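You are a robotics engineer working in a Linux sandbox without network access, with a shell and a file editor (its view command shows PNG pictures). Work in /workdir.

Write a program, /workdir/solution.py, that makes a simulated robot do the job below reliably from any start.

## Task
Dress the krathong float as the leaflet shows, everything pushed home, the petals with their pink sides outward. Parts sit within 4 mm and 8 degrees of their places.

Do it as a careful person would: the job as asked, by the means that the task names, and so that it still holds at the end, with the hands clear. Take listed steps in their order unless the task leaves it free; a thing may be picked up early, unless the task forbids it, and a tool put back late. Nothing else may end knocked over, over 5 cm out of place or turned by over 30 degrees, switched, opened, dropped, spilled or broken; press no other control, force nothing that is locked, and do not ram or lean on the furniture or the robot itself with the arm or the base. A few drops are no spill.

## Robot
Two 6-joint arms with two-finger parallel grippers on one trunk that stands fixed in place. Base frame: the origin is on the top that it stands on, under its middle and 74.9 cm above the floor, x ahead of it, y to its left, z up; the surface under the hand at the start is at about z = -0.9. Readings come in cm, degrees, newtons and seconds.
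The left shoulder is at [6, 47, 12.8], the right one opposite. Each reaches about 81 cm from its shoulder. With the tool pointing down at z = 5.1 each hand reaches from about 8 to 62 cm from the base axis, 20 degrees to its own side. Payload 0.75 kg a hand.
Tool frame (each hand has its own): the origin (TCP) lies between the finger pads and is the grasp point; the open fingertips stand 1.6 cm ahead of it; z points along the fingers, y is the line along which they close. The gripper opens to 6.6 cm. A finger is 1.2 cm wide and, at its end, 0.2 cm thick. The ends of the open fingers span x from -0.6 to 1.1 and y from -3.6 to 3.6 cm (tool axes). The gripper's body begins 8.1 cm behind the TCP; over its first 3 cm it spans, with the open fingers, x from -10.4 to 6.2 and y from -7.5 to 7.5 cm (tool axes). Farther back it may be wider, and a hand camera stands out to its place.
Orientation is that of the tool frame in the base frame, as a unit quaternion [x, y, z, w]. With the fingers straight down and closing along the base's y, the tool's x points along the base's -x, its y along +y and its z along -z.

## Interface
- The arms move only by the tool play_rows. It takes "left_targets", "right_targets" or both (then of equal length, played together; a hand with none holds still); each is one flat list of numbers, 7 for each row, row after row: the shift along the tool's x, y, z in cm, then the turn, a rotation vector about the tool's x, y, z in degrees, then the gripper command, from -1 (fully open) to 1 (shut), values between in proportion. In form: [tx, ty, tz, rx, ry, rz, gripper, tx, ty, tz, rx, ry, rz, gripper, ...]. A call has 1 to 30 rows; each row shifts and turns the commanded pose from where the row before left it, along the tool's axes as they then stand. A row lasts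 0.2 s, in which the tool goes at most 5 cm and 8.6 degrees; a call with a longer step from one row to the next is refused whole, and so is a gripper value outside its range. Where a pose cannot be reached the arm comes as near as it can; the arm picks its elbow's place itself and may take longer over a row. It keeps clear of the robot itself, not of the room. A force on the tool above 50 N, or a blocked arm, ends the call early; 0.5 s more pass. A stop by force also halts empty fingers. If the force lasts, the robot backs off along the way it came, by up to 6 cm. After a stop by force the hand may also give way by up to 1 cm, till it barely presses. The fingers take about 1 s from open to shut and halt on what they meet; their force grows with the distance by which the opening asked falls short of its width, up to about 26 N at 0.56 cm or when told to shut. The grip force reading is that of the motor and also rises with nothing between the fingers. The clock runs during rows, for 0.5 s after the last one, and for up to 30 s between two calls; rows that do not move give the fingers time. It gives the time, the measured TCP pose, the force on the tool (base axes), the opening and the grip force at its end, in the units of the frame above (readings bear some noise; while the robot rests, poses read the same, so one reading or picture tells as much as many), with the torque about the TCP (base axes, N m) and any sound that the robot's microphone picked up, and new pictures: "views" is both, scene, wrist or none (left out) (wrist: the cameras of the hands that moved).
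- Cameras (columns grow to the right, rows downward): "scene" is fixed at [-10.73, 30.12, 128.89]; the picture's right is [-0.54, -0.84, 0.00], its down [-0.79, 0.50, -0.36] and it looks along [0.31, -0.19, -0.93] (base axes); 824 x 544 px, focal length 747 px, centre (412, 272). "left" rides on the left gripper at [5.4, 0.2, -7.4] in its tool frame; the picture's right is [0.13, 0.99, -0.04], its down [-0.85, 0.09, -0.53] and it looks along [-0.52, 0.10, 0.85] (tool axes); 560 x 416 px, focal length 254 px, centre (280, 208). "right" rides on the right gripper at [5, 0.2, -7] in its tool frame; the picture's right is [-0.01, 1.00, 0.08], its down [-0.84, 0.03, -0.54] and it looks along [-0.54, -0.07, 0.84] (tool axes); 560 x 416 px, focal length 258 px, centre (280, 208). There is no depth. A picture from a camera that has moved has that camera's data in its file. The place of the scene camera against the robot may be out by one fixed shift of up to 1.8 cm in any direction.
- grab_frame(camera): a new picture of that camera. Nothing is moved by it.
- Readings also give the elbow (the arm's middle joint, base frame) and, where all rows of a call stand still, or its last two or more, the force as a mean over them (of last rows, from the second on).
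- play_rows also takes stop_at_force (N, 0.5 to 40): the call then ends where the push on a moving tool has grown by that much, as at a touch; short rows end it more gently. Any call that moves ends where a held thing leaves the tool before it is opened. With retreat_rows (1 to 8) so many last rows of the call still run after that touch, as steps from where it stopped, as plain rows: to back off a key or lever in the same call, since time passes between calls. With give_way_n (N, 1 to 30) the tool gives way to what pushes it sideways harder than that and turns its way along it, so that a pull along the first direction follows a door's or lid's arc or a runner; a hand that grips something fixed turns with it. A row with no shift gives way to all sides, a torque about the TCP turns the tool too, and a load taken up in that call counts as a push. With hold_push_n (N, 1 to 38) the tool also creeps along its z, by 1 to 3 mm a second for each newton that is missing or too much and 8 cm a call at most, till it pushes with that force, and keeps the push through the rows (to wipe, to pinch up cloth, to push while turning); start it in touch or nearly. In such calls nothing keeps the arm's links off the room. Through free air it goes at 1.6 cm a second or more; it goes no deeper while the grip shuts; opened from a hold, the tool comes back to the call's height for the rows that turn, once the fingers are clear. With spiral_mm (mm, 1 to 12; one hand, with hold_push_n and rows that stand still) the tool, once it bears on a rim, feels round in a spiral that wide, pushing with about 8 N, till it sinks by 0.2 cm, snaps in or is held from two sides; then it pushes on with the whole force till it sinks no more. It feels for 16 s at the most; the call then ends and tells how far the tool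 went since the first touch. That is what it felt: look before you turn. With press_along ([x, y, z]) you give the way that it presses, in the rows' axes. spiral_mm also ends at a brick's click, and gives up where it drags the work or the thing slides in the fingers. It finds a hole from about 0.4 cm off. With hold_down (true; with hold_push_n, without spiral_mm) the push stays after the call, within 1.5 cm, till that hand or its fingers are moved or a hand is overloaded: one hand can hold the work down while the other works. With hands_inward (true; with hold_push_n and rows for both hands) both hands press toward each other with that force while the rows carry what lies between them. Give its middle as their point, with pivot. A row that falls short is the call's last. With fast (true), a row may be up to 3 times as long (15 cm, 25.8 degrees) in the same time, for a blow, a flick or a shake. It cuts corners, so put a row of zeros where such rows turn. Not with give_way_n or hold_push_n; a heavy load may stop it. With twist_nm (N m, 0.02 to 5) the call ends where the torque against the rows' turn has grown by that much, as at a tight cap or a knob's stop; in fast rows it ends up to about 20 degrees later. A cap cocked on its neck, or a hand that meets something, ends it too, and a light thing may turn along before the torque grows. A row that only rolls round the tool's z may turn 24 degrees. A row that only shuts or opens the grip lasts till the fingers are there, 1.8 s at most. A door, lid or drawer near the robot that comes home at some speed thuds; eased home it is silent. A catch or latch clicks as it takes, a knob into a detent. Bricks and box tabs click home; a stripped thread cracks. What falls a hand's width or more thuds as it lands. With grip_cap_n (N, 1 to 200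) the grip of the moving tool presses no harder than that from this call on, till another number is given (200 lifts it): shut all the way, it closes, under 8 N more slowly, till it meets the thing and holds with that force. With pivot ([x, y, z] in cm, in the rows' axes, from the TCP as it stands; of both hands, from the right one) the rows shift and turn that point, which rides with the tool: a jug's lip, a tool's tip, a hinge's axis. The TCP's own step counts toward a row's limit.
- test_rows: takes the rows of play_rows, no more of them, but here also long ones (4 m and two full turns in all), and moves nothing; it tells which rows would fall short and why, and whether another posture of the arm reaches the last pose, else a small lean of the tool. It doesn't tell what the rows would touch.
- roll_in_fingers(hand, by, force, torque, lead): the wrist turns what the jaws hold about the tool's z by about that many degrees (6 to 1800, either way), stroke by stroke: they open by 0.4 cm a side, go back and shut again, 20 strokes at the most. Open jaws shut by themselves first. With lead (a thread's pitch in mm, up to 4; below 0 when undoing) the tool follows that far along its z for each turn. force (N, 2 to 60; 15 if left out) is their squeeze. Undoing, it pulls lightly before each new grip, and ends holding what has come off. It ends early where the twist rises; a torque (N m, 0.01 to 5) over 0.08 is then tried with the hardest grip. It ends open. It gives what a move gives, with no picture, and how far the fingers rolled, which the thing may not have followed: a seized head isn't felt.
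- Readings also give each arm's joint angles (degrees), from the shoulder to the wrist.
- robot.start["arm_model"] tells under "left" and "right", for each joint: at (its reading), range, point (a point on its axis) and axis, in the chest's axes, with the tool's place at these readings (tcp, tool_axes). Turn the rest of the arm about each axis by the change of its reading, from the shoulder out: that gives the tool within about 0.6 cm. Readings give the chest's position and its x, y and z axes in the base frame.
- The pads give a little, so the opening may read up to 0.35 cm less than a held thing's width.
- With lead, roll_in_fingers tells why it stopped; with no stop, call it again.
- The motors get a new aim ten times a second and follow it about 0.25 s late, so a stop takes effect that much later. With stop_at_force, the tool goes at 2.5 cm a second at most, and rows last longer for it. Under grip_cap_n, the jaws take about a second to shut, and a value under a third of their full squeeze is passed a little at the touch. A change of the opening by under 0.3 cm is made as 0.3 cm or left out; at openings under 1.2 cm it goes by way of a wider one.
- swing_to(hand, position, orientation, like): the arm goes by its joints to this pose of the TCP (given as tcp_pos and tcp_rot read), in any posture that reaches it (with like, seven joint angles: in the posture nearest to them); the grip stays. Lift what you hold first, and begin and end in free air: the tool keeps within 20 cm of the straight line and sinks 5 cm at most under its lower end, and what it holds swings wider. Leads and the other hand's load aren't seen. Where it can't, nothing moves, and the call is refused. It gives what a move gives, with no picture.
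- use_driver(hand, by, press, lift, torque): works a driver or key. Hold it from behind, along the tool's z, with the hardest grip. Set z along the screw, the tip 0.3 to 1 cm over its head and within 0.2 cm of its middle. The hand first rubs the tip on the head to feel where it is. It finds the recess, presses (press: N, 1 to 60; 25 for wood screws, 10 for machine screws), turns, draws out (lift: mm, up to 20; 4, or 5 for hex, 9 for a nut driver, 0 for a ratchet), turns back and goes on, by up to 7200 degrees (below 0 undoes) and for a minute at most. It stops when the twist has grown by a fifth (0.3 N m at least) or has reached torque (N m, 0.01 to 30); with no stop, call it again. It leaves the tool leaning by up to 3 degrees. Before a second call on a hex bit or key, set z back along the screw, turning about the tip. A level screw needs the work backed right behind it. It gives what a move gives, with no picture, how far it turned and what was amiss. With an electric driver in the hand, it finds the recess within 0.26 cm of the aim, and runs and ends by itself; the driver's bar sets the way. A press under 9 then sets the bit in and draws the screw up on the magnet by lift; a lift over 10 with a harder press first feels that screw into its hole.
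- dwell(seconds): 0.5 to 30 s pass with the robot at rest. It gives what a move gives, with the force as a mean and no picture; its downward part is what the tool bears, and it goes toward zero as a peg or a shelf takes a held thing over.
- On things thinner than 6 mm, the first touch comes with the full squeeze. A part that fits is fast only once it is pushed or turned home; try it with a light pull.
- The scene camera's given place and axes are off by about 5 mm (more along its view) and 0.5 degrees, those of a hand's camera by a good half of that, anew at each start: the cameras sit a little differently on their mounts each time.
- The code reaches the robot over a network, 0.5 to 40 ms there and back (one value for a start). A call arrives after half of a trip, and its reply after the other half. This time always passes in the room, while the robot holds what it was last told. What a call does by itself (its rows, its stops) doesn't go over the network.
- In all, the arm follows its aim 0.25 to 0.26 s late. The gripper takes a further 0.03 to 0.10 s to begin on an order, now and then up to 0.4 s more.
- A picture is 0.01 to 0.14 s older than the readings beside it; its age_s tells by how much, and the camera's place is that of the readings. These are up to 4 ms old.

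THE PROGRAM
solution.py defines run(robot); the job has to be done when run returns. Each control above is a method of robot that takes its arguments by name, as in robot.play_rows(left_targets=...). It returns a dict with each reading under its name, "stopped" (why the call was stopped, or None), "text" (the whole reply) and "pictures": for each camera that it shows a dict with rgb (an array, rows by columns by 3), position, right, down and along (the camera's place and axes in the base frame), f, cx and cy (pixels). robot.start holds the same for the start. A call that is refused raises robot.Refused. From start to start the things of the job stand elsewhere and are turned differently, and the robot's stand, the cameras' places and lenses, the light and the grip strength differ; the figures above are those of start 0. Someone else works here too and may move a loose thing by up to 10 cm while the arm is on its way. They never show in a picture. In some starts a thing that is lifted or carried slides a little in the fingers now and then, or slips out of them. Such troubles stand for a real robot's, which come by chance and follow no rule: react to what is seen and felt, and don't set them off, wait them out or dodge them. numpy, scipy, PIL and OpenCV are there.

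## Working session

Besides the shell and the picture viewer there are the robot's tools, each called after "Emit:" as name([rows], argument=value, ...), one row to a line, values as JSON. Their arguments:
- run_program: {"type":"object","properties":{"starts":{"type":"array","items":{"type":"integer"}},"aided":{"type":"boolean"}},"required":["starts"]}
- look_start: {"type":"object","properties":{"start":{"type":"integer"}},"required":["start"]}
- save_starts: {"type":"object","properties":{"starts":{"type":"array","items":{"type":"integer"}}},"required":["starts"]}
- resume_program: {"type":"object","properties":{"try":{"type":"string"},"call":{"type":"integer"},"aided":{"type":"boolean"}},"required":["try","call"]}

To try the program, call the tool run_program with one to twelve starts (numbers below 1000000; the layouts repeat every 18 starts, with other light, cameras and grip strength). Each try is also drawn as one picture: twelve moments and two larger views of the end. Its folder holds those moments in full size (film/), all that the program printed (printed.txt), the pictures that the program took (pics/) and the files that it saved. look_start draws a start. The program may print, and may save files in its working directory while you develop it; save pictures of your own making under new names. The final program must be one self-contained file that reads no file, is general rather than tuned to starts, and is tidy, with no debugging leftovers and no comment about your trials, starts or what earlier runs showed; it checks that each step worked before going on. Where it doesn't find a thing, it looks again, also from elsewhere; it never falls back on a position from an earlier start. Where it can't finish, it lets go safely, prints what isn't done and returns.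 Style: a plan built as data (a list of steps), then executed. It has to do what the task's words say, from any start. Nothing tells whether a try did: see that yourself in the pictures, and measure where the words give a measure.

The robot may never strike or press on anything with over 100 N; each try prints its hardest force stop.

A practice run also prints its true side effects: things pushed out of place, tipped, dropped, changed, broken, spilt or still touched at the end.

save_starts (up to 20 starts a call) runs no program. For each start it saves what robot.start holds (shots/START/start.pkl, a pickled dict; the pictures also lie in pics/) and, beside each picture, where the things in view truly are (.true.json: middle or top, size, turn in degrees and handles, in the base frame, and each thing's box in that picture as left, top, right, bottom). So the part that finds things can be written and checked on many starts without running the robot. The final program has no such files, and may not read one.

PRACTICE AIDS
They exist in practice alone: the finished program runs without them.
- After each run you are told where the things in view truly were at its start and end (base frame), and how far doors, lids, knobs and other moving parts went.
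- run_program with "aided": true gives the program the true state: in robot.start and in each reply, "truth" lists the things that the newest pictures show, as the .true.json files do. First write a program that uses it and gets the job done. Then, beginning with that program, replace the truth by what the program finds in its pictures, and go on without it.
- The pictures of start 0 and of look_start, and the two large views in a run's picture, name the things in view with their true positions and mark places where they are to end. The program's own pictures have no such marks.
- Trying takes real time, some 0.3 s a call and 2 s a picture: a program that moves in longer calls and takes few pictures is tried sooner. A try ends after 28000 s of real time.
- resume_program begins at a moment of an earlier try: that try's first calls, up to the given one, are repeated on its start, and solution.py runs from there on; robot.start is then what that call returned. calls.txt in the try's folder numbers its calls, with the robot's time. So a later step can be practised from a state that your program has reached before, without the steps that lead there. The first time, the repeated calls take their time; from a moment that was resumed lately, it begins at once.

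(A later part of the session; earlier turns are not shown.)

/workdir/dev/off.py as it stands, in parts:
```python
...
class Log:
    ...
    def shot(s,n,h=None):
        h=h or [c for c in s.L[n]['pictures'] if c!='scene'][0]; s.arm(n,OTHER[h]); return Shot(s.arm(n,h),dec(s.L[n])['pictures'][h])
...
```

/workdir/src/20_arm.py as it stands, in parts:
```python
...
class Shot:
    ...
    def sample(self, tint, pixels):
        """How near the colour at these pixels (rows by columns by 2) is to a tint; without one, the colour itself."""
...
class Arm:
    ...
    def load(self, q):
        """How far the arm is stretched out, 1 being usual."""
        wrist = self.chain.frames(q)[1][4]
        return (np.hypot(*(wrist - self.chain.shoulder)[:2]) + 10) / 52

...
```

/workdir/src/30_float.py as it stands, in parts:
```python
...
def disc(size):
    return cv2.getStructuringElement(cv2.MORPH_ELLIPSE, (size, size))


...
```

```bash
cd /workdir && cat src/30_float.py src/40_room.py src/50_find.py
```

```text
# ---------------------------------------------------------------- the float's holes

# How far each joint's zero, seat and tilt, then the camera's seat, tilt and focal length may be off.
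ERROR_SPREAD = np.concatenate([[zero * DEG] + [0.08] * 3 + [0.15 * DEG] * 3 for zero in (2.5, 0.6, 0.4, 4, 3, 4)]
                              + [[0.25] * 3 + [0.3 * DEG] * 3 + [0.004]])


def disc(size):
    return cv2.getStructuringElement(cv2.MORPH_ELLIPSE, (size, size))


def dark_spots(rgb):
    """Column, row and area of each dark spot on an even, pale green ground."""
    green = rgb[:, :, 1].astype(np.float32)
    ground = cv2.morphologyEx(cv2.GaussianBlur(green, (0, 0), 1), cv2.MORPH_CLOSE, np.ones((37, 37)))
    count, labels, stats, _ = cv2.connectedComponentsWithStats((green < 0.55 * ground).astype(np.uint8))
    spots = []
    for i in range(1, count):
        x, y, w, h, area = stats[i]
        if not 2 <= area <= 1200 or min(x, y) < 5 or x + w > rgb.shape[1] - 5 or y + h > rgb.shape[0] - 5:
            continue
        window = np.s_[y - 4:y + h + 4, x - 4:x + w + 4]
        core = (labels[window] == i).astype(np.uint8)
        inner = cv2.dilate(core, disc(5)) > 0
        around = (cv2.dilate(core, disc(9)) > 0) & ~inner
        r, g, b = np.median(rgb[window][around], axis=0)
        if g < 40 or not 0.55 * g < r < 1.1 * g or b > 1.08 * g or green[window][around].std() > 0.13 * g:
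            continue
        ink = np.clip((0.85 - green[window] / g) / 0.7, 0, 1) * inner
        if ink.sum() > 1:
            rows, columns = np.mgrid[window]
            spots.append([(ink * columns).sum() / ink.sum(), (ink * rows).sum() / ink.sum(), ink.sum()])
    return np.array(spots).reshape(-1, 3)


def spots_on_level(shot, z):
    """The dark spots' pixels, their places on a level as complex numbers, and the holes they may be."""
    spots = dark_spots(shot.rgb)
    places = shot.on_level(spots[:, :2], z)
    depth = (places - shot.eye) @ shot.camera[:3, 2]
    areas = spots[:, 2] * np.abs(depth) ** 3 / (shot.f ** 2 * abs(shot.eye[2] - z))
    return spots[:, :2], places[:, 0] + 1j * places[:, 1], np.abs(np.log(areas[:, None] / HOLE_AREAS) + 0.15) < 0.7


def match_holes(shot, z, scale, slack, yaw=None):
    """Find the float's pattern of holes anywhere in a picture: their pixels and numbers."""
    pixels, places, may_be = spots_on_level(shot, z)
    pattern = (HOLES[:, 0] + 1j * HOLES[:, 1]) * scale
    spot, hole = np.nonzero(may_be)
    a, b = np.triu_indices(len(spot), 1)
    seen, known = places[spot[a]] - places[spot[b]], pattern[hole[a]] - pattern[hole[b]]
    fits = (np.abs(known) > 2) & (np.abs(np.abs(seen) - np.abs(known)) < slack * (0.6 + 0.15 * np.abs(known)))
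    if yaw is not None:
        fits &= np.abs(wrap(np.angle(seen) - np.angle(known) - yaw)) < 22 * DEG
    if not fits.any():
        return pixels[:0], hole[:0]
    turn = seen[fits] / known[fits]
    shift = places[spot[a[fits]]] - turn * pattern[hole[a[fits]]]
    misses = np.abs(turn[:, None] * pattern[hole] + shift[:, None] - places[spot])
    miss = misses[np.clip(1 - (misses / slack) ** 2, 0, 1).sum(1).argmax()]
    order = [i for i in np.argsort(miss) if miss[i] < slack]
    keep = [order[i] for i in np.unique(hole[order], return_index=True)[1]]
    return pixels[spot[keep]], hole[keep]


def fit_flat(model, seen):
    """The turn and shift in the plane that carry model points onto seen ones."""
    m, s = model[:, 0] + 1j * model[:, 1], seen[:, 0] + 1j * seen[:, 1]
    yaw = np.angle(np.sum((s - s.mean()) * np.conj(m - m.mean())))
    shift = s.mean() - np.exp(1j * yaw) * m.mean()
    return shift.real, shift.imag, yaw


def calibrate(arms, sightings, top, scale):
    """Fit the arms' errors and the float's pose and size to all sightings of its holes.

    Also gives how many pixels each sighting is left off by.
    """
    def misses(x):
        for arm, errors in zip(arms, x[5:].reshape(2, -1) * ERROR_SPREAD):
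            if not np.array_equal(errors, arm.errors):
                arm.assume(errors)
                for shot, _, _ in sightings:
                    if shot.arm is arm:
                        shot.place()
        places = apply(flat_pose(*x[:4]), HOLES * x[4])
        return [(shot.project(places[holes]) - pixels).ravel() for shot, pixels, holes in sightings]

    def costs(x, noise):
        off = np.concatenate(misses(x)) / noise
        return np.r_[x[5:], (x[4] - 0.96) / 0.05, off / (1 + (off / 2) ** 2) ** 0.3]

    x = np.r_[top[:3, 3], yaw_of(top), scale, np.concatenate([arm.errors / ERROR_SPREAD for arm in arms])]
    first = np.median(np.abs(np.concatenate(misses(x))))
    for noise in ([10, 0.25] if first > 3 else [0.25]):
        x = least_squares(costs, x, args=(noise,), max_nfev=8, ftol=1e-3).x
    return flat_pose(*x[:4]), x[4], np.array([np.median(np.abs(off)) for off in misses(x)])

# ---------------------------------------------------------------- what is where

@dataclass(eq=False)
class Part:
    kind: Kind
    pose: np.ndarray
    hole: int = None  # the float's hole in which it sits


class Room:
    """The float, the parts and whatever else the hands have to keep clear of."""

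    def __init__(self, top, scale):
        self.top, self.scale, self.depth = top, scale, DEPTH * scale
        self.table = top[2, 3] - FLOAT_HEIGHT * scale
        self.rack_top = self.table + RACK_HEIGHT * scale
        self.kinds = {name: Kind(name, scale) for name in ORDER}
        self.float = turned("green", (-FLOAT_HEIGHT, FLOAT_RADIUS), (0, FLOAT_RADIUS), count=32).scaled(scale)
        self.fixtures = {"trunk": TRUNK, "table": box((-200, 200), (-200, 200), (-50, self.table))}
        self.parts = []

    def mouth(self, hole):
        """A part's pose with its tip on a hole and its x outward."""
        return self.top @ flat_pose(*HOLES[hole] * self.scale, bearing(HOLES[hole]))

    def seat(self, hole):
        return raised(self.mouth(hole), -self.depth)

    def seated(self):
        return {part.hole: part for part in self.parts if part.hole is not None}

    def loose(self, kind):
        return [part for part in self.parts if part.kind is kind and part.hole is None]

    def move_float(self, top):
        for part in self.seated().values():
            part.pose = top @ inv(self.top) @ part.pose
        self.top = top

    def blinds(self, but=None):
        return [(solid, part.pose) for part in self.parts if part is not but for solid in part.kind.solids[:2]]

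    def walls(self):
        return [(solid, np.eye(4)) for solid in self.fixtures.values()] + [(self.float, self.top)]


class Space:
    """Tells how much room one arm has in a posture, and finds it ways."""

    def __init__(self, room, arm, parts=None, alone=False):
        self.arm, self.chain, self.walls = arm, arm.chain, room.walls()
        parts = room.parts if parts is None else parts
        self.points = np.vstack([np.zeros((0, 3))] + [apply(part.pose, part.kind.skin) for part in parts])
        self.other = None
        if not alone:
            other = arm.partner
            T, joints, _ = other.chain.frames(other.q)
            self.other = self.corners(T, other.width), self.links(joints)

    @staticmethod
    def corners(T, width):
        return np.vstack([apply(T, HAND_SKIN)] + [apply(F, finger.corners) for finger, F in finger_solids(T, width)])

    @staticmethod
    def links(joints):
        return np.linspace(joints[2], joints[4], 6)

    def hand_room(self, T, width):
        """The room round the hand at a pose; all but the fingers count with a margin."""
        near = self.points[np.linalg.norm(self.points - apply(T, (-2, 0, -7)), axis=1) < 16]
        margins = [0, 0] + [0.5] * len(HAND)
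        solids = finger_solids(T, width) + [(solid, T) for solid in HAND]
        corners = self.corners(T, width)
        return min((distances(solids, near) - margins).min(), distances(self.walls, corners[len(HAND_SKIN):]).min(),
                   distances(self.walls, corners[:len(HAND_SKIN)]).min() - 0.7)

    def room_at(self, q):
        """The room round the arm and what it holds."""
        arm = self.arm
        T, joints, _ = self.chain.frames(q)
        links = self.links(joints)
        rooms = [self.hand_room(T, arm.width), distances(self.walls, links).min() - 4,
                 cdist(links, self.points).min(initial=np.inf) - 4]
        if arm.kind:
            held = apply(T @ arm.hold, arm.kind.skin)
            rooms += [distances(self.walls, held).min(), cdist(held, self.points).min(initial=np.inf)]
        if self.other is not None:
            corners, other_links = self.other
            own = self.corners(T, arm.width)
            rooms += [cdist(own, corners).min() - 3, cdist(own, other_links).min() - 6,
                      cdist(links, corners).min() - 6, cdist(links, other_links).min() - 10]
        return min(rooms)

    def clear(self, path, need):
        return all(self.room_at(path[i]) > need for i in sorted(range(len(path)), key=lambda i: i % 4))

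    def sweep(self, a, b):
        """Postures from one to the other, all joints turning evenly."""
        count = int(np.abs((b - a) * [1, 1, 1, 0.6, 0.6, 0.35]).max() / (2 * DEG)) + 1
        return list(np.linspace(a, b, count + 1)[1:])

    def ways_up(self, q, need):
        """Straight ways from a posture up into free air, shortest first."""
        T, here = self.chain.forward(q), self.room_at(q)
        ways = [[q]] if here > need else []
        inward = unit((self.chain.shoulder - T[:3, 3]) * [1, 1, 0])
        for direction in (UP, unit(UP + 0.7 * inward), -T[:3, 2]):
            path = [q]
            for height in range(3, 22, 3):
                more = self.chain.line(path[-1], pose(direction * height) @ T)
                if more is None or not self.clear(more, min(0.6 * here, here, need) - 0.05):
                    break
                path = path + more
                if self.room_at(path[-1]) > need:
                    ways.append(path)
            if len(ways) > 3:
                break
        return ways

    def way(self, goal):
        """The legs of a clear way from where the arm stands to a posture, or None."""
        def length(postures):
            return np.linalg.norm(np.diff(postures, axis=0) * [1, 1, 1, 0.5, 0.5, 0.2], axis=1).sum()

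        rng = np.random.default_rng(0)
        for need in (2.0, 1.0):
            pairs = sorted(itertools.product(self.ways_up(self.arm.q, need), self.ways_up(goal, need)),
                           key=lambda pair: length(pair[0] + pair[1][::-1]))
            choices = [(out, [], back) for out, back in pairs]
            detours = [(out, [(out[-1] + back[-1]) / 2 + rng.normal([0, -15, 0, 0, 0, 0], 14) * DEG], back)
                       for out, back in itertools.islice(itertools.cycle(pairs), 150)]
            detours = [d for d in detours if self.chain.inverse(self.chain.forward(d[1][0]), d[1][0]) is not None]
            for out, via, back in choices + sorted(detours, key=lambda d: length(d[0] + d[1] + d[2][::-1])):
                stops = [out[-1], *via, back[-1]]
                across = [self.sweep(a, b) for a, b in zip(stops, stops[1:])]
                if all(self.clear(leg, need) for leg in across):
                    return [out[1:], *across, back[-2::-1]]
        return None


def strain(chain, q):
    """How awkward a posture is."""
    stretch = chain.stretch(chain.forward(q))
    return (max(stretch - 50, 0) / 8) ** 2 + 0.15 * q[3] ** 2 + 0.03 * q[5] ** 2 + max(0.6 - q[4], q[4] - 1.7, 0)


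def tightness(room):
    """The drawback of having so little room; inf where it isn't enough."""
    return 0.25 / min(room, 2.5) if room > 0.1 else np.inf

# ---------------------------------------------------------------- finding things

def mean_match(matches, least=12):
    """The views' mean outline match; 0 where too little of the outline shows."""
    shown = [match.mean() for match in matches if len(match) >= least]
    return float(np.mean(shown)) if shown else 0.0


def colour_votes(shots, kind, points):
    """How much the kind's colour stands out at each point (rows by columns by 3), in the views that show it."""
    piece = kind.solids[0]
    width = np.ptp(piece.corners[:, 1])
    votes = []
    for shot in shots:
        pixels = np.mgrid[:shot.rgb.shape[0], :shot.rgb.shape[1]][::-1].transpose(1, 2, 0)
        size = int(width * shot.f / 18) + 7
        bumps = cv2.morphologyEx(cv2.GaussianBlur(shot.sample(piece.tint, pixels), (0, 0), 0.5 + 0.4 * min(width, 3)),
                                 cv2.MORPH_TOPHAT, np.ones((size, size)))
        bumps = cv2.dilate(bumps, disc(3))
        vote = cv2.remap(bumps / (bumps + 0.4), shot.project(points).astype(np.float32), None, cv2.INTER_LINEAR)
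        votes.append(np.where(shot.sees(points.reshape(-1, 3)).reshape(vote.shape), vote + 0.05, 0.25))
    return np.exp(np.log(votes).mean(0))


def peaks(votes, places, count, apart=2.5):
    """The places with the most votes, best first and some way apart."""
    votes, found = votes.copy(), []
    while len(found) < count and votes.max() > 0.28:
        found.append(places[np.unravel_index(votes.argmax(), votes.shape)])
        votes[np.linalg.norm(places - found[-1], axis=-1) < apart] = 0
    return found


def standing_parts(shots, room, kind, centre, span=28):
    """Poses of the parts of a kind that stand in a rack near a place, best match first."""
    steps = np.arange(-span, span, 0.25)
    places = np.stack(np.meshgrid(centre[0] + steps, centre[1] + steps, room.rack_top - room.depth), -1)[:, :, 0]
    votes = np.mean([colour_votes(shots, kind, places + UP * height) for height in kind.core], axis=0)
    votes[np.linalg.norm((places - room.top[:3, 3])[..., :2], axis=-1) < FLOAT_RADIUS + 1] = 0
    views = [(shot, np.eye(4)) for shot in shots]
    spread = np.array([0.5, 0.5, 0.1, 0.005, 0.005, 1e-4 if kind.round else 0.25])
    found, yaws = [], [0] if kind.round else list(np.arange(8) * 45 * DEG)
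    for place in peaks(votes, places, len(kind.holes) + 3):
        fits = []
        for yaw in yaws:
            T, matches = fit_pose(views, kind.solids, flat_pose(*place, yaw), spread, floor=room.rack_top - 0.1)
            fits.append((mean_match(matches) * (sum(len(match) > 11 for match in matches) > 1), T))
        match, T = max(fits, key=lambda fit: fit[0])
        trace("stand", kind.name, T[:3, 3], yaw_of(T) / DEG, np.array([fit[0] for fit in fits]))  #D
        if match > 0.3:
            found.append((match, T))
    poses = []
    for _, T in sorted(found, key=lambda fit: -fit[0]):
        if all(gap(T, other)[0] > 3.5 for other in poses):
            poses.append(T)
    return poses


def find_leaflet(shots, room):
    """The leaflet's board as a solid, from print that shows in several pictures; None where there is too little."""
    sift, matcher, points = cv2.SIFT_create(), cv2.BFMatcher(), []
    marks = [sift.detectAndCompute(cv2.cvtColor(shot.rgb, cv2.COLOR_RGB2GRAY), None) for shot in shots]
    for (a, (a_at, a_look)), (b, (b_at, b_look)) in itertools.combinations(zip(shots, marks), 2):
        if min(len(a_at), len(b_at)) < 2 or np.linalg.norm(a.eye - b.eye) < 5:
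            continue
        for best, second in matcher.knnMatch(a_look, b_look, k=2):
            if best.distance < 0.75 * second.distance:
                u, v = unit(a.rays(a_at[best.queryIdx].pt)), unit(b.rays(b_at[best.trainIdx].pt))
                s, t = np.linalg.lstsq(np.c_[u, -v], b.eye - a.eye, rcond=None)[0]
                if 8 < s < 70 and u @ v < 0.99 and np.linalg.norm(a.eye + s * u - b.eye - t * v) < 0.3:
                    points.append(a.eye + s * u)
    points = np.array([p for p in points if p[2] > room.top[2, 3] + 1]).reshape(-1, 3)
    if len(points) < 30:
        return None
    a, b, c = np.random.default_rng(0).choice(points, (3, 600))
    normals = unit(np.cross(b - a, c - a) + 1e-9)
    on_plane = np.abs(points @ normals.T - np.sum(a * normals, axis=1)) < 0.4
    points = points[on_plane[:, (on_plane.sum(0) * (np.abs(normals[:, 2]) < 0.75)).argmax()]]
    points = points[(cdist(points, points) < 4).sum(1) > 3]
    if len(points) < 30:
        return None
    middle = points.mean(0)
    front = np.linalg.svd(points - middle, full_matrices=False)[2][2]
    front *= np.sign(front[2])
    along = unit(np.cross(UP, front))
    rise = np.cross(front, along)
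    reach = (points - middle) @ along
    board = [middle + along * y + rise * (z - middle[2]) / rise[2]
             for y in (min(reach.min() - 2.5, reach.max() - 39), max(reach.max() + 2.5, reach.min() + 39))
             for z in (room.table, max(room.table + 28, points[:, 2].max() + 3))]
    trace("leaflet", len(points), front, reach.min(), reach.max(), np.array(board).ravel())  #D
    return Solid(np.vstack([board, [(x, y, room.table) for x, y, _ in board] - front * [2, 2, 0]]))
```

```bash
cd /workdir && cat dev/off.py dev/view.py dev/rec.py dev/common.py dev/b16.py dev/e7.py dev/e8.py
```

```text
import sys,glob,time; sys.path.insert(0,'/workdir/dev')
from view import *
for _f in sorted(glob.glob('/workdir/src/*.py')): exec(compile(open(_f).read(),_f,'exec'))
np.set_printoptions(suppress=True, precision=2, linewidth=200)
def trace(*a): print(*[round(float(x),2) if isinstance(x,(float,np.floating)) else x for x in a])
def keep(*a,**k): pass
class Fake:
    def __init__(s,start): s.start=start
def dec(e):
    e=dict(e); e['pictures']={c:dict(p,rgb=rgb(p)) for c,p in e['pictures'].items()}; return e
class Log:
    def __init__(s,run):
        s.L,s.ex=load(run); s.arms={h:Arm(Fake(dec(s.L[0])),h) for h in HANDS}
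        for h in HANDS:
            e=s.ex['errors'][h]
            if len(e)==13: x=np.zeros(49); x[:42:7]=e[:6]; x[42:]=e[6:]; e=x
            s.arms[h].assume(e); s.arms[h].partner=s.arms[OTHER[h]]
    def arm(s,n,h): a=s.arms[h]; a.note(s.L[n]); return a
    def shot(s,n,h=None):
        h=h or [c for c in s.L[n]['pictures'] if c!='scene'][0]; s.arm(n,OTHER[h]); return Shot(s.arm(n,h),dec(s.L[n])['pictures'][h])
def draw(sh,solids,T,size=360,pad=14,floor=-99,txt='',blinds=()):
    px=sh.project(apply(T,np.vstack([s.corners for s in solids]))); px=np.clip(px,0,[559,415]); c=(px.max(0)+px.min(0))/2; r=int((px.max(0)-px.min(0)).max()/2+pad); c=c.round()
    im=cv2.getRectSubPix(sh.rgb,(2*r+1,2*r+1),tuple(map(float,c))); k=size/(2*r+1); im=cv2.resize(im,(size,size),interpolation=cv2.INTER_CUBIC)
    im=(255*(im/max(im.max(),1))**.75).astype(np.uint8)[:,:,::-1].copy()
    o=Outline(sh,solids,T,floor,blinds)
    if o.count:
        for p in (sh.project(apply(T,o.points))-c+r+.5)*k-.5: cv2.circle(im,tuple((p*16).astype(int).tolist()),16,(0,0,255) if solids[0].tint=='green' else (255,255,0),-1,cv2.LINE_AA,4)
    im=im[::-1,::-1].copy(); cv2.putText(im,txt,(3,14),0,.45,(255,255,255),1); return im
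import pickle,cv2,numpy as np,sys,glob
def load(run):
    x=pickle.load(open(sorted(glob.glob(f'/workdir/runs/{run}*/log.pkl'))[0],'rb'))
    return x if isinstance(x,tuple) else (x,{})
def rgb(p): return p['rgb'] if p['rgb'].ndim==3 else cv2.imdecode(p['rgb'],1)[:,:,::-1].copy()
def mont(ims,cols,fn='/workdir/v/a.jpg',scale=1):
    H=max(i.shape[0] for i in ims);W=max(i.shape[1] for i in ims)
    rows=(len(ims)+cols-1)//cols
    out=np.zeros((rows*H,cols*W,3),np.uint8)
    for k,i in enumerate(ims): out[k//cols*H:k//cols*H+i.shape[0],k%cols*W:k%cols*W+i.shape[1]]=i
    if scale!=1: out=cv2.resize(out,None,fx=scale,fy=scale,interpolation=cv2.INTER_AREA if scale<1 else cv2.INTER_CUBIC)
    cv2.imwrite(fn,out)
if __name__=='__main__':
    L,_=load(sys.argv[1]); a,b=int(sys.argv[2]),int(sys.argv[3]); ims=[]
    for e in L:
        if a<=e['n']<=b:
            for c,p in e['pictures'].items():
                im=rgb(p)[:,:,::-1]; im=(cv2.resize(im,(560,370)) if c=='scene' else im[::-1,::-1]).copy(); cv2.putText(im,f"{e['n']} {c}",(5,20),0,.7,(0,0,255),2); ims.append(im)
    mont(ims,int(sys.argv[5]) if len(sys.argv)>5 else 3,scale=float(sys.argv[4]) if len(sys.argv)>4 else 1)

import pickle, time as _time
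np.set_printoptions(suppress=True, precision=2, linewidth=200)
class Rec:
    """development only: records every call"""
    def __init__(s, robot):
        s.r = robot; s.start = robot.start; s.Refused = robot.Refused; s.log = []; s.n = 0; s.truth = {}; s.last=robot.start
        s.keep('start', {}, robot.start)
    def keep(s, name, kw, r):
        d = {k: v for k, v in r.items() if k != 'pictures'}; d['call'] = name; d['kw'] = kw; d['n'] = s.n
        d['pictures'] = {c: {k: (cv2.imencode('.png', np.asarray(v)[:, :, ::-1])[1] if k == 'rgb' else v) for k, v in p.items()} for c, p in r.get('pictures', {}).items()}
        s.log.append(d); s.last = r
    def __getattr__(s, name):
        def f(**kw):
            r = getattr(s.r, name)(**kw); s.n += 1; s.keep(name, kw, r)
            if r.get('stopped'): print('   STOP', s.n, r['stopped'])
            for l in r['text'].split('\n'):
                if not l.startswith(('time:','left_','right_','chest ','right joints','left joints','taken','every row')): print('   NOTE',s.n,l[:200])
            return r
        return f
    def save(s, /, **extra):
        pickle.dump((s.log, extra), open('log.pkl', 'wb'))

def things(r,name): return [t for t in r['truth'] if name in t['name']]
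def nearest(r,name,p):
    l=things(r,name)
    if not l: return None
    t=min(l,key=lambda t:np.linalg.norm(np.array(t['centre'])-p)); return {k:t[k] for k in('centre','yaw','tilt','foot_top_z')}
def swing(arm,T):
    q=arm.chain.inverse(T); assert q is not None and arm.chain.allows(q-arm.errors[:6]),(T,q)
    return arm.follow([q])
def view_pose(arm,target,heading,lean,roll,dist,off=(0,0)):
    R=tool_axes(heading,lean,roll); L=arm.lens
    eye=target-R@L[:3,:3]@unit(np.array([off[0],off[1],1.]))*dist
    return pose(eye-R@L[:3,3],R)
def park(arm):
    sg=1 if arm.hand=='left' else -1
    swing(arm,pose([22,24*sg,24],tool_axes(-sg*55*DEG,10*DEG)))
VIEWS=[(0,15,0,21),(0,25,80,20),(0,25,150,19),(30,35,60,18),(-30,35,0,17),(-25,25,-80,21),(0,30,-150,19),(25,15,-60,24),(0,35,0,16)]
def setup(robot):
    arms={h:Arm(robot,h) for h in HANDS}
    t=things(robot.start,'float')[0]; c=np.array([*t['centre'][:2],3.4]); top=flat_pose(*c,0); S=[]
    for h in HANDS: arms[h].resume(); park(arms[h])
    for h in HANDS:
        a=arms[h]; hd=a.chain.heading(c)
        for dh,lean,roll,dist in VIEWS:
            T=view_pose(a,c,hd+dh*DEG,lean*DEG,roll*DEG,dist,(0,-.25)); swing(a,T); sh=a.look(); px,ho=match_holes(sh,c[2],.96,.8)
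            if len(ho)>=8: S.append((sh,px,ho))
            else: print('few',h,len(ho))
        park(a)
    t0=_time.time(); top,s,e=calibrate(arms,S,top,.96)
    print('cal',top[:3,3],yaw_of(top)/DEG,s,e,t,_time.time()-t0)
    for h in HANDS: print(h,arms[h].errors[:6]/DEG,arms[h].errors[6:9],arms[h].errors[9:12]/DEG,arms[h].errors[12]*100)
    return arms,top,s
def quick(robot):
    arms={h:Arm(robot,h) for h in HANDS}
    arms['left'].errors=np.r_[np.array([-1.65,-.05,.08,2.89,1.01,2.78])*DEG,-.41,-.06,.47,np.array([-.14,.05,.05])*DEG,.0016]
    arms['right'].errors=np.r_[np.array([-2.62,-.15,.09,6.57,.74,-5.84])*DEG,.03,-.16,.02,np.array([.1,-.05,-.08])*DEG,.002]
    for h in HANDS: arms[h].resume(); park(arms[h])
    return arms,flat_pose(36.04,1.12,3.0,2.07*DEG),.9933

FL=[[35.9,.9],[37,0],[34.3,-2.3],[38.6,-3],[38.8,-3.1],[34.9,-4.7],[39.2,-3.1],[36.4,-2.1],[38.8,-2.1],[36.7,-2.7],[33.3,-5.7],[35.4,-6.6],[36.4,-3.1],[39.8,-2.3],[34.7,1.8],[39.9,-7],[40.6,-1.5],[36.5,2.1]]
def layout(st): return int(np.linalg.norm(np.array(FL)-things(st,'float')[0]['centre'][:2],axis=1).argmin())
exec(open('/workdir/dev/off.py').read())
T=[]; trace=lambda *a:T.append(a); ims=[]
for st in (108,115,116,117,118,119,121):
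    g=Log(f'012_start{st}'); room=Room(g.ex['top'],g.ex['s']); t0=time.time()
    S={h:[g.shot(n,h) for name,hh,n in g.ex['marks'] if name=='survey' and hh==h] for h in HANDS}
    cal=[g.shot(n) for n in range(1,g.ex['marks'][0][2]) if g.L[n]['pictures']]
    b=find_leaflet(cal+S['left'][:3]+S['right'][:3],room); print(st,T[-1][1:5],room.top[0,3].round(1),round(time.time()-t0))
    for sh in (S['left'][1],S['right'][2]):
      im=sh.rgb[:,:,::-1].copy()
      for so in (b,TRUNK):
        for x,y in sh.project(so.outline(sh.eye,.02)[0]): cv2.circle(im,(int(x),int(y)),2,(0,0,255),-1)
      ims.append(im[::-1,::-1])
    for k in room.kinds.values():
        h='left' if k.name=='petal' else 'right'; T.clear(); t0=time.time(); P=standing_parts(S[h][:3],room,k,(34,29*g.arms[h].side))
        print('  ',k.name,len(P),np.array([t[4].max() for t in T]),round(time.time()-t0,1),*([np.array([yaw_of(p)/DEG for p in P]).round(),T[0][4]] if h=='left' else []))
mont(ims[:6],3,scale=.8)

def run(robot):
    robot=Rec(robot); arms={}; top=s=None; marks=[]
    try:
        st=robot.start; k=layout(st)
        arms,top,s=setup(robot); R,L=arms['right'],arms['left']
        def rep(a,name,tag,p=None): print(tag,robot.n,'t',robot.last['time'],round(_time.time()-t0),'tool',a.tool[:3,3],'w',a.width,nearest(robot.last,name,a.tool[:3,3] if p is None else p) if robot.last.get('truth') else '')
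        t0=_time.time()
        def job(a,name,c,hi,h,lean,grip,peg,depth,wide,side=-1):
            o=arms[OTHER[a.hand]]; hole=apply(top,HOLES[hi]*s); print('=====',name,hi)
            t=nearest(st,name,c); c=np.array([*t['centre'][:2],t['foot_top_z'][0]]); H=t['foot_top_z'][1]-c[2]
            if name=='petal': y0=(t['yaw']+90)*DEG; y1=yaw_of(top)+(hi-1)*45*DEG+np.pi; hd=side*90*DEG
            else: y0=a.chain.heading(c); y1=a.chain.heading(hole); hd=0
            Gp=pose([0,0,h*s],tool_axes(hd,lean*DEG)); G=flat_pose(*c,y0)@Gp
            a.fingers(wide); swing(a,raised(G,H-h+8)); a.go(raised(G,H-h+4)); a.look(); t=nearest(robot.last,name,c); c[:2]=t['centre'][:2]
            P0=flat_pose(*c,y0)
            if name=='petal': P0=P0@pose([.45,0,0])
            G=P0@Gp; a.go(raised(G,1),1); n=robot.n; print('before sink',a.miss(G,(0,0,0))); a.sink(G); print('sink',robot.n-n,a.miss(G,(0,0,0))); hold=inv(a.tool)@P0
            a.fingers(0,grip); a.draw(hold[:3,3],2.2); a.go(raised(G,13)); a.look(); rep(a,name,'up')
            S=top[:3,3]+[-13,0,3]; hs=a.chain.heading(S)-hd
            swing(a,flat_pose(*S+UP*6,hs)@inv(hold)); a.go(flat_pose(*S,hs)@inv(hold))
            swing(o,view_pose(o,S+UP*3,o.chain.heading(S),35*DEG,0,23,(0,-.25)))
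            for dy in (0,30,60,-30,-60):
                try: swing(a,flat_pose(*S,hs+dy*DEG)@inv(hold)); a.look(); o.look(); marks.append((name,a.hand,robot.n))
                except (Trouble,AssertionError) as e: print(dy,e)
            park(o); swing(a,flat_pose(*S+UP*3,hs)@inv(hold))
            P=flat_pose(*hole,y1); swing(a,raised(P,5)@inv(hold)); a.go(raised(P,1.5)@inv(hold),1)
            swing(o,view_pose(o,hole+UP*1,o.chain.heading(hole),40*DEG,0,23,(0,-.25)))
            def gauge(hold):
                V=[]
                for sh in (a.look(),o.look()):
                    px,ho=match_holes(sh,top[2,3],s,.3,yaw_of(top)); d=sh.on_level(px,top[2,3])-apply(top,HOLES[ho]*s)
                    if len(ho)>1: sh.camera[:2,3]-=np.median(d,0)[:2]
                    if sh.arm is a: d0=np.median(d,0) if len(ho)>1 else np.zeros(3); T=pose(-d0)@a.tool
                    w=peg[0] if name!='petal' else abs(unit(np.cross(UP,sh.eye-hole))@P[:3,:2])@[.3,1.1]
                    tip,up,sc,im=find_peg(sh,T@hold,w,*peg[1:]); V.append((sh,T,tip,up))
                h2,f=fit_hold(hold,V); print('  hold',robot.n,(inv(hold)@h2)[:3,3],rotvec((inv(hold)@h2)[:3,:3])/DEG,f[6:],d0); return h2,d0
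            offs=[(0,0)]+[(r*x,r*y) for r in (.08,.16,.24,.32) for x,y in((1,0),(-1,0),(0,1),(0,-1))]; dead=set()
            for off in offs+[(0,0)]:
                if tuple(np.sign(off)) in dead: continue
                hold,d0=gauge(hold); tip=hold[:3,3]
                Q=pose(d0)@P@pose([*off,0])@inv(hold); n=robot.n; a.sink(raised(Q,.3),tip); n=robot.n-n
                where=lambda: apply(inv(pose(d0)@P),apply(a.tool,tip))
                w0=where(); left=a.press(raised(Q,-.5),tip,.3,.2,.03); print('TRIAL',off,'sink calls',n,w0,'->',where(),'IN' if left<.15 else 'MISS',flush=True)
                if left>=.15 and any(off): dead.add(tuple(np.sign(off)))
                a.draw(tip,1.3)
            hold,d0=gauge(hold); tip=hold[:3,3]; Q=pose(d0)@P@inv(hold); a.sink(raised(Q,.3),tip); a.press(raised(Q,-.5),tip,.3,.2,.03)
            print('left',a.press(raised(Q,-2.5),tip,.6,.4,.08)); a.look(); o.look(); rep(a,name,'pressed')
            a.fingers(wide); a.look(); o.look(); rep(a,name,'loose'); a.fingers(0,grip); print('left',a.press(raised(Q,-3.5),tip,2,.4,.08)); a.look(); o.look(); rep(a,name,'hard')
            a.fingers(wide); a.go(raised(a.tool,H-h+4),1); a.look(); o.look(); rep(a,name,'released',hole); print(hole); park(o); park(a)
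        M=[np.array(t['centre']) for t in things(st,'marigold')]; Pt=[np.array(t['centre']) for t in things(st,'petal')]
        if k in(0,5): job(L,'petal',np.array([15,15,5]),5,5,35,25,(0,1.2,0),2.4,3)
        if k in(1,6): job(R,'incense',np.array([45,-17,8]),14,12,25,20,(.25,2,0),2.6,2.5)
        if k==2: job(R,'candle',np.array([40,-25,5]),0,8,30,20,(1.15,2,0),2.6,3)
        if k==3: job(R,'marigold',np.array([20,-15,5]),11,3.8,25,15,(.35,1.2,.4),2.6,5)
        if k==4:
            S=np.array([24,-12,6.])
            for w in (6.6,1.0):
              R.fingers(w)
              swing(L,view_pose(L,S+UP*6,L.chain.heading(S),35*DEG,0,30,(0,-.25)))
              for roll in range(-150,151,30)[::1 if w>2 else -1]:
                try: swing(R,pose(S+UP*5,tool_axes(R.chain.heading(S),15*DEG,roll*DEG))); L.look(); marks.append(('grip',w,robot.n))
                except Trouble as e: print(e)
    finally:
        robot.save(errors={h:a.errors for h,a in arms.items()},top=top,s=s,marks=marks)
        print(' '*2000)

def run(robot):
    robot=Rec(robot); arms={}; top=s=None; marks=[]
    try:
        st=robot.start; k=layout(st)
        arms,top,s=setup(robot); R,L=arms['right'],arms['left']
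        M=np.array([t['centre'] for t in things(st,'marigold')]); Pt=np.array([t['centre'] for t in things(st,'petal')])
        for a,sg in((L,1),(R,-1)):
            c=np.array([34,29*sg,4.])
            for hd,lean,roll,d in((0,30,0,34),(-sg*35,25,0,34),(-sg*70,25,0,32),(sg*40,25,0,32),(0,5,90*sg,34)):
                try: swing(a,view_pose(a,c,hd*DEG,lean*DEG,roll*DEG,d,(0,-.38))); a.look(); marks.append(('survey',a.hand,robot.n))
                except (Trouble,AssertionError) as e: print('no',hd)
            c=Pt[np.linalg.norm(Pt-[25,22,5],axis=1).argmin()] if a is L else M[np.linalg.norm(M-[25,-22,5],axis=1).argmin()]
            for hd in range(-150,151,30 if k%4==0 else 100):
                try: swing(a,view_pose(a,c+UP,a.chain.heading(c)+hd*DEG,35*DEG,0,21 if a is L else 31,(0,-.38))); a.look(); marks.append(('orbit',a.hand,robot.n)); a.go(raised(a.tool,8))
                except (Trouble,AssertionError) as e: print('no',hd)
            park(a)
        rng=np.random.default_rng(k); a=R if k%2 else L
        for i in range(48):
            v=i%4; h=[5,12][i//4%2]; c=top[:3,3]+[*rng.uniform(-4,4,2),1]; hold=inv(pose([0,0,h],tool_axes(0,30*DEG))); tip=hold[:3,3]
            Q=flat_pose(*c,a.chain.heading(c)+rng.uniform(-.6,.6))@inv(hold)
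            try: q=a.chain.inverse(raised(Q,5)); a.follow([q]+a.line(raised(Q,1.5),q))
            except Exception as e: print(e); continue
            if v==3: a.aim_q=a.aim_q.copy(); a.aim_q[[0,2]]=(a.q-a.sag)[[0,2]]
            def err():
                T,J=a.chain.jacobian(a.joints,tip); m=a.miss(Q,tip); way=J[:3,1]/J[2,1] if v!=2 else UP
                return J,(m-way*m[2])[:2],-m[2]
            def step(J,e,dz):
                d=np.zeros(6)
                if v==2: d=np.linalg.lstsq(np.vstack([J[:3],6*J[3:],np.eye(6)]),np.r_[e,dz,np.zeros(9)],rcond=None)[0]
                else:
                    cost=np.array([1000,1,1000,2,2,.3] if v!=1 else [1,1,1000,1000,2,1000])
                    K=J[:2]-np.outer(J[:2,1]/J[2,1],J[2]); cost[1]=1000
                    d=np.linalg.lstsq(np.vstack([K,3*J[5:],np.diag(cost)]),np.r_[e,np.zeros(7)],rcond=None)[0]
                    if dz: d[1]=max(0,(dz-J[2]@d)/J[2,1])
                a.play([a.aim_q+d])
            e0=err()[1]
            for n in range(15):
                J,e,z=err()
                if z<.45 and np.hypot(*e)<.04+.002*n: break
                step(J,.8*e,-min(.6,z-.3) if z>.45 else 0)
            J,e,z=err(); step(J,e*0,-.6); J,e1,z1=err(); step(J,e*0,-.4); _,e2,z2=err()
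            print('DROP',v,h,n,*np.round([np.hypot(*e0),np.hypot(*e),np.hypot(*e1),np.hypot(*e2),z,z-z1,z1-z2,gap(a.tool,Q)[1]/DEG],3))
    finally:
        robot.save(errors={h:a.errors for h,a in arms.items()},top=top,s=s,marks=marks)
        print('\n'*30)
```

View /workdir/start0/pics/000_scene.png

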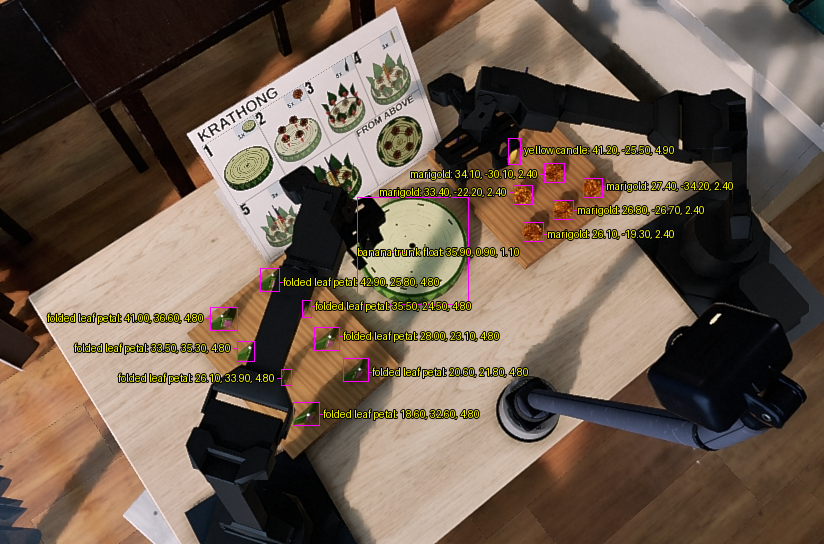

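```bash
cd /workdir && python - <<'E'
import re
s=open('src/50_find.py').read()
old=s[s.index("        bumps = cv2.morphologyEx("):s.index("        vote = cv2.remap")]
new='''        nearness = cv2.GaussianBlur(shot.sample(piece.tint, pixels) + 10, (0, 0), 0.5 + 0.4 * min(width, 3))
        bumps = cv2.dilate(cv2.morphologyEx(nearness, cv2.MORPH_TOPHAT, np.ones((size | 1, size | 1))), disc(3))
'''
s=s.replace(old,new)
open('src/50_find.py','w').write(s)
E
time python dev/b16.py
```

```text
108 (1955, array([-0.86, -0.08,  0.5 ]), np.float64(-17.273821023108198), np.float64(22.23587557432184)) 36.1 3
   marigold 5 [0.47 0.49 0.4  0.45 0.37 0.47 0.49 0.4 ] 0.3
   petal 6 [0.59 0.61 0.65 0.67 0.25 0.62 0.61 0.61 0.59 0.65 0.24] 4.7 [-170. -169. -169. -167. -169. -169.] [0.24 0.21 0.22 0.24 0.59 0.59 0.25 0.29]
   candle 2 [0.42 0.38 0.36 0.27] 0.4
   incense 3 [0.52 0.57 0.5 ] 0.5
115 (2125, array([-0.86,  0.01,  0.51]), np.float64(-19.448800776353455), np.float64(20.946987179327095)) 36.1 3
   marigold 4 [0.52 0.48 0.47 0.55 0.52 0.48 0.55 0.48] 0.3
   petal 7 [0.61 0.62 0.71 0.62 0.57 0.57 0.62 0.62 0.67 0.34 0.61] 4.4 [174. 173. 175. 174. 173. 174. -43.] [0.42 0.41 0.23 0.61 0.61 0.61 0.23 0.41]
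   candle 3 [0.51 0.35 0.19 0.4 ] 0.4
   incense 4 [0.61 0.69 0.62 0.25 0.42 0.61] 0.6
116 (2320, array([-0.86, -0.1 ,  0.5 ]), np.float64(-19.356137269320126), np.float64(20.532857867782393)) 38.9 3
   marigold 6 [0.54 0.44 0.58 0.46 0.34 0.49 0.44 0.54] 0.3
   petal 7 [0.65 0.64 0.56 0.6  0.58 0.32 0.59 0.64 0.56 0.65 0.58] 4.3 [-166. -165. -166. -165. -165. -165.  -46.] [0.41 0.41 0.23 0.65 0.65 0.65 0.27 0.33]
   candle 4 [0.46 0.32 0.31 0.36] 0.4
   incense 3 [0.52 0.58 0.52 0.26 0.22 0.26] 0.6
117 (2707, array([-0.86,  0.05,  0.5 ]), np.float64(-18.561408272342256), np.float64(21.493605494340397)) 37.2 3
   marigold 4 [0.51 0.5  0.41 0.4  0.5  0.5  0.42 0.28] 0.3
   petal 7 [0.62 0.63 0.66 0.6  0.68 0.59 0.63 0.61 0.22 0.59 0.56] 4.2 [177. 176. 179. 179. 179. 179. 178.] [0.26 0.22 0.27 0.62 0.61 0.35 0.3  0.33]
   candle 3 [0.46 0.33 0.27 0.32] 0.3
   incense 4 [0.7  0.65 0.64 0.25 0.23 0.31] 0.6
118 (2844, array([-0.87, -0.08,  0.5 ]), np.float64(-18.014097984919342), np.float64(21.219615192663188)) 33.4 2
   marigold 5 [0.35 0.54 0.32 0.49 0.44 0.39 0.49 0.42] 0.3
   petal 5 [0.23 0.52 0.54 0.21 0.54 0.51 0.49 0.54 0.54 0.52 0.48] 4.6 [-160. -161. -160. -164. -160.] [0.18 0.2  0.16 0.17 0.2  0.23 0.21 0.17]
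   candle 3 [0.4  0.38 0.32 0.36] 0.3
   incense 3 [0.62 0.   0.   0.52 0.56 0.22] 0.6
119 (1586, array([-0.86,  0.07,  0.51]), np.float64(-21.638191670165725), np.float64(19.761154199551367)) 35.0 2
   marigold 5 [0.52 0.37 0.46 0.33 0.52 0.45 0.12 0.38] 0.3
   petal 8 [0.69 0.68 0.7  0.62 0.65 0.71 0.7  0.61 0.68 0.62 0.59] 4.5 [ 179.  180. -180. -180.  178. -180.  178. -179.] [0.49 0.49 0.69 0.67 0.69 0.68 0.36 0.49]
   candle 3 [0.48 0.31 0.34 0.25] 0.4
   incense 4 [0.69 0.66 0.67 0.3  0.3  0.27] 0.6
121 (2084, array([-0.86, -0.08,  0.5 ]), np.float64(-16.39263850525078), np.float64(21.66301202109762)) 39.9 2
   marigold 5 [0.47 0.52 0.52 0.55 0.46 0.43 0.43 0.55] 0.4
   petal 7 [0.63 0.7  0.63 0.7  0.62 0.7  0.63 0.61 0.63 0.37 0.61] 4.5 [-178. -179. -178. -178. -179. -179.  -48.] [0.23 0.25 0.21 0.63 0.63 0.62 0.31 0.29]
   candle 3 [0.44 0.33 0.32 0.38] 0.4
   incense 3 [0.72 0.75 0.75 0.75 0.23 0.72] 0.6
real	0m59.966s
user	1m17.656s
sys	0m0.659s
```

View /workdir/v/a.jpg

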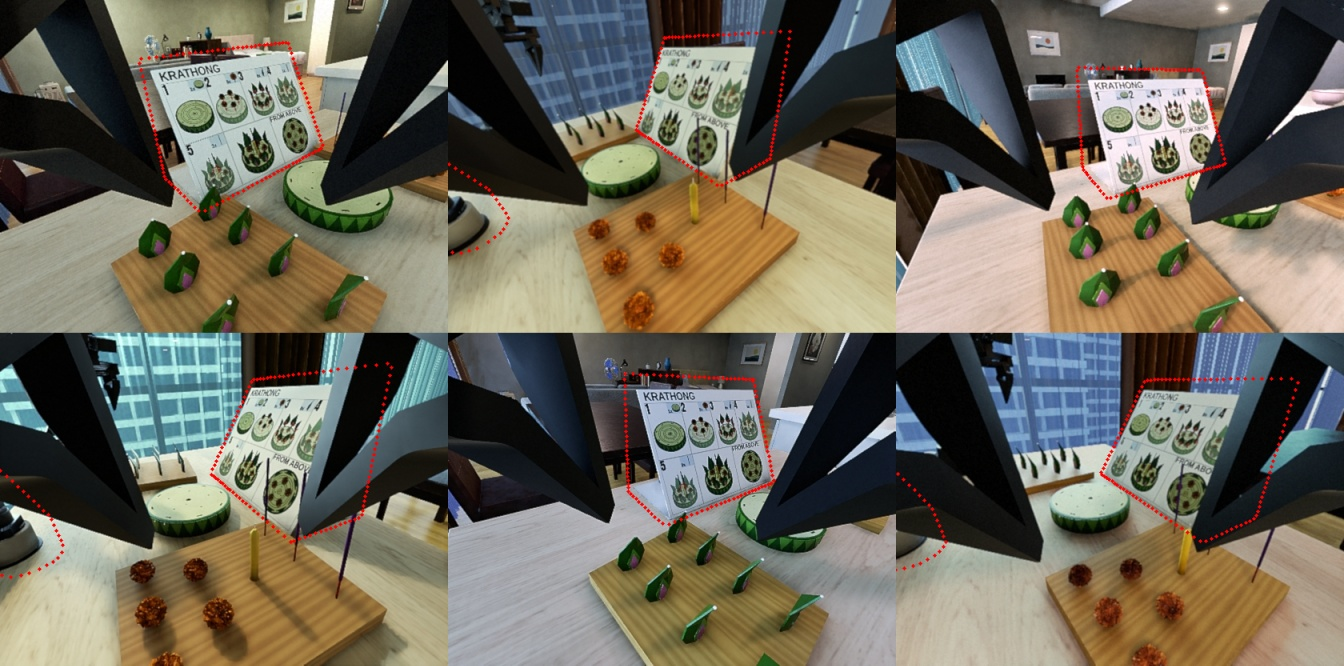

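```bash
cd /workdir && ls shots/0 shots/0/pics; python - <<'E'
import json,pickle,glob
for f in sorted(glob.glob('shots/0/pics/*.true.json')):
    t=json.load(open(f)); print(f,len(t)); 
seen=set()
for x in json.load(open(sorted(glob.glob('shots/0/pics/*.true.json'))[1]))+t:
    if x['name'] not in seen: print(x); seen.add(x['name'])
s=pickle.load(open('shots/0/start.pkl','rb')); print(s.keys()); print({k:v for k,v in s['pictures']['left'].items() if k!='rgb'})
for n in range(18):
    A={}
    for f in glob.glob(f'shots/{n}/pics/*.true.json'):
        for x in json.load(open(f)): A[(x['name'],tuple(x['centre']))]=1
    from collections import Counter
    print(n,[v for k,v in sorted(Counter(k[0] for k in A).items())],end='; ')
print(sorted(Counter(k[0] for k in A)))
E
df -h /workdir | tail -1; du -sh runs; sed -n '/def sink/,/^def /p' old/src2/20_arm.py | head -70
```

```text
shots/0:
pics
start.pkl

shots/0/pics:
000_left.json
000_left.png
000_left.true.json
000_right.json
000_right.png
000_right.true.json
000_scene.json
000_scene.png
000_scene.true.json
shots/0/pics/000_left.true.json 2
shots/0/pics/000_right.true.json 2
shots/0/pics/000_scene.true.json 2
/dev/vda        252G  2.4G   79G   3% /
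962M	runs
    def sink(self, goal, point=(0, 0, 0), within=0.05):
        """Come down onto a goal from a little above it."""
        for _ in range(16):
            miss = self.miss(goal, point)
            if miss[2] > -0.12 and np.hypot(*miss[:2]) < within:
                return
            self.nudge(goal, point, max(0.8 * miss[2], -0.5) if miss[2] < -0.12 else 0)
            within += 0.003

    def press(self, goal, point, give, stride, slack):
        """Go down to the goal, but end where the arm has given way by so much; gives the way left."""
        short, sag = 0.0, self.sag.copy()
        for _ in range(25):
            if self.miss(goal, point)[2] > 0 or short > give:
                break
            short = max(0.0, short + stride + self.nudge(goal, point, -stride, slack))
            print('     press', self.miss(goal, point), round(short, 2), self.force, round(self.width, 2))
        self.sag = sag
        return -self.miss(goal, point)[2]

    def draw(self, point, height):
        """Pull a tool point straight up."""
        goal = raised(self.tool, height)
        for _ in range(15):
            if self.miss(goal, point)[2] < 0:
                return
            self.nudge(goal, point, 0.55, 0.04)
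            print('     draw', self.miss(goal, point), self.force)Traceback (most recent call last):
  File "<stdin>", line 5, in <module>
TypeError: unsupported operand type(s) for +: 'dict' and 'dict'
```

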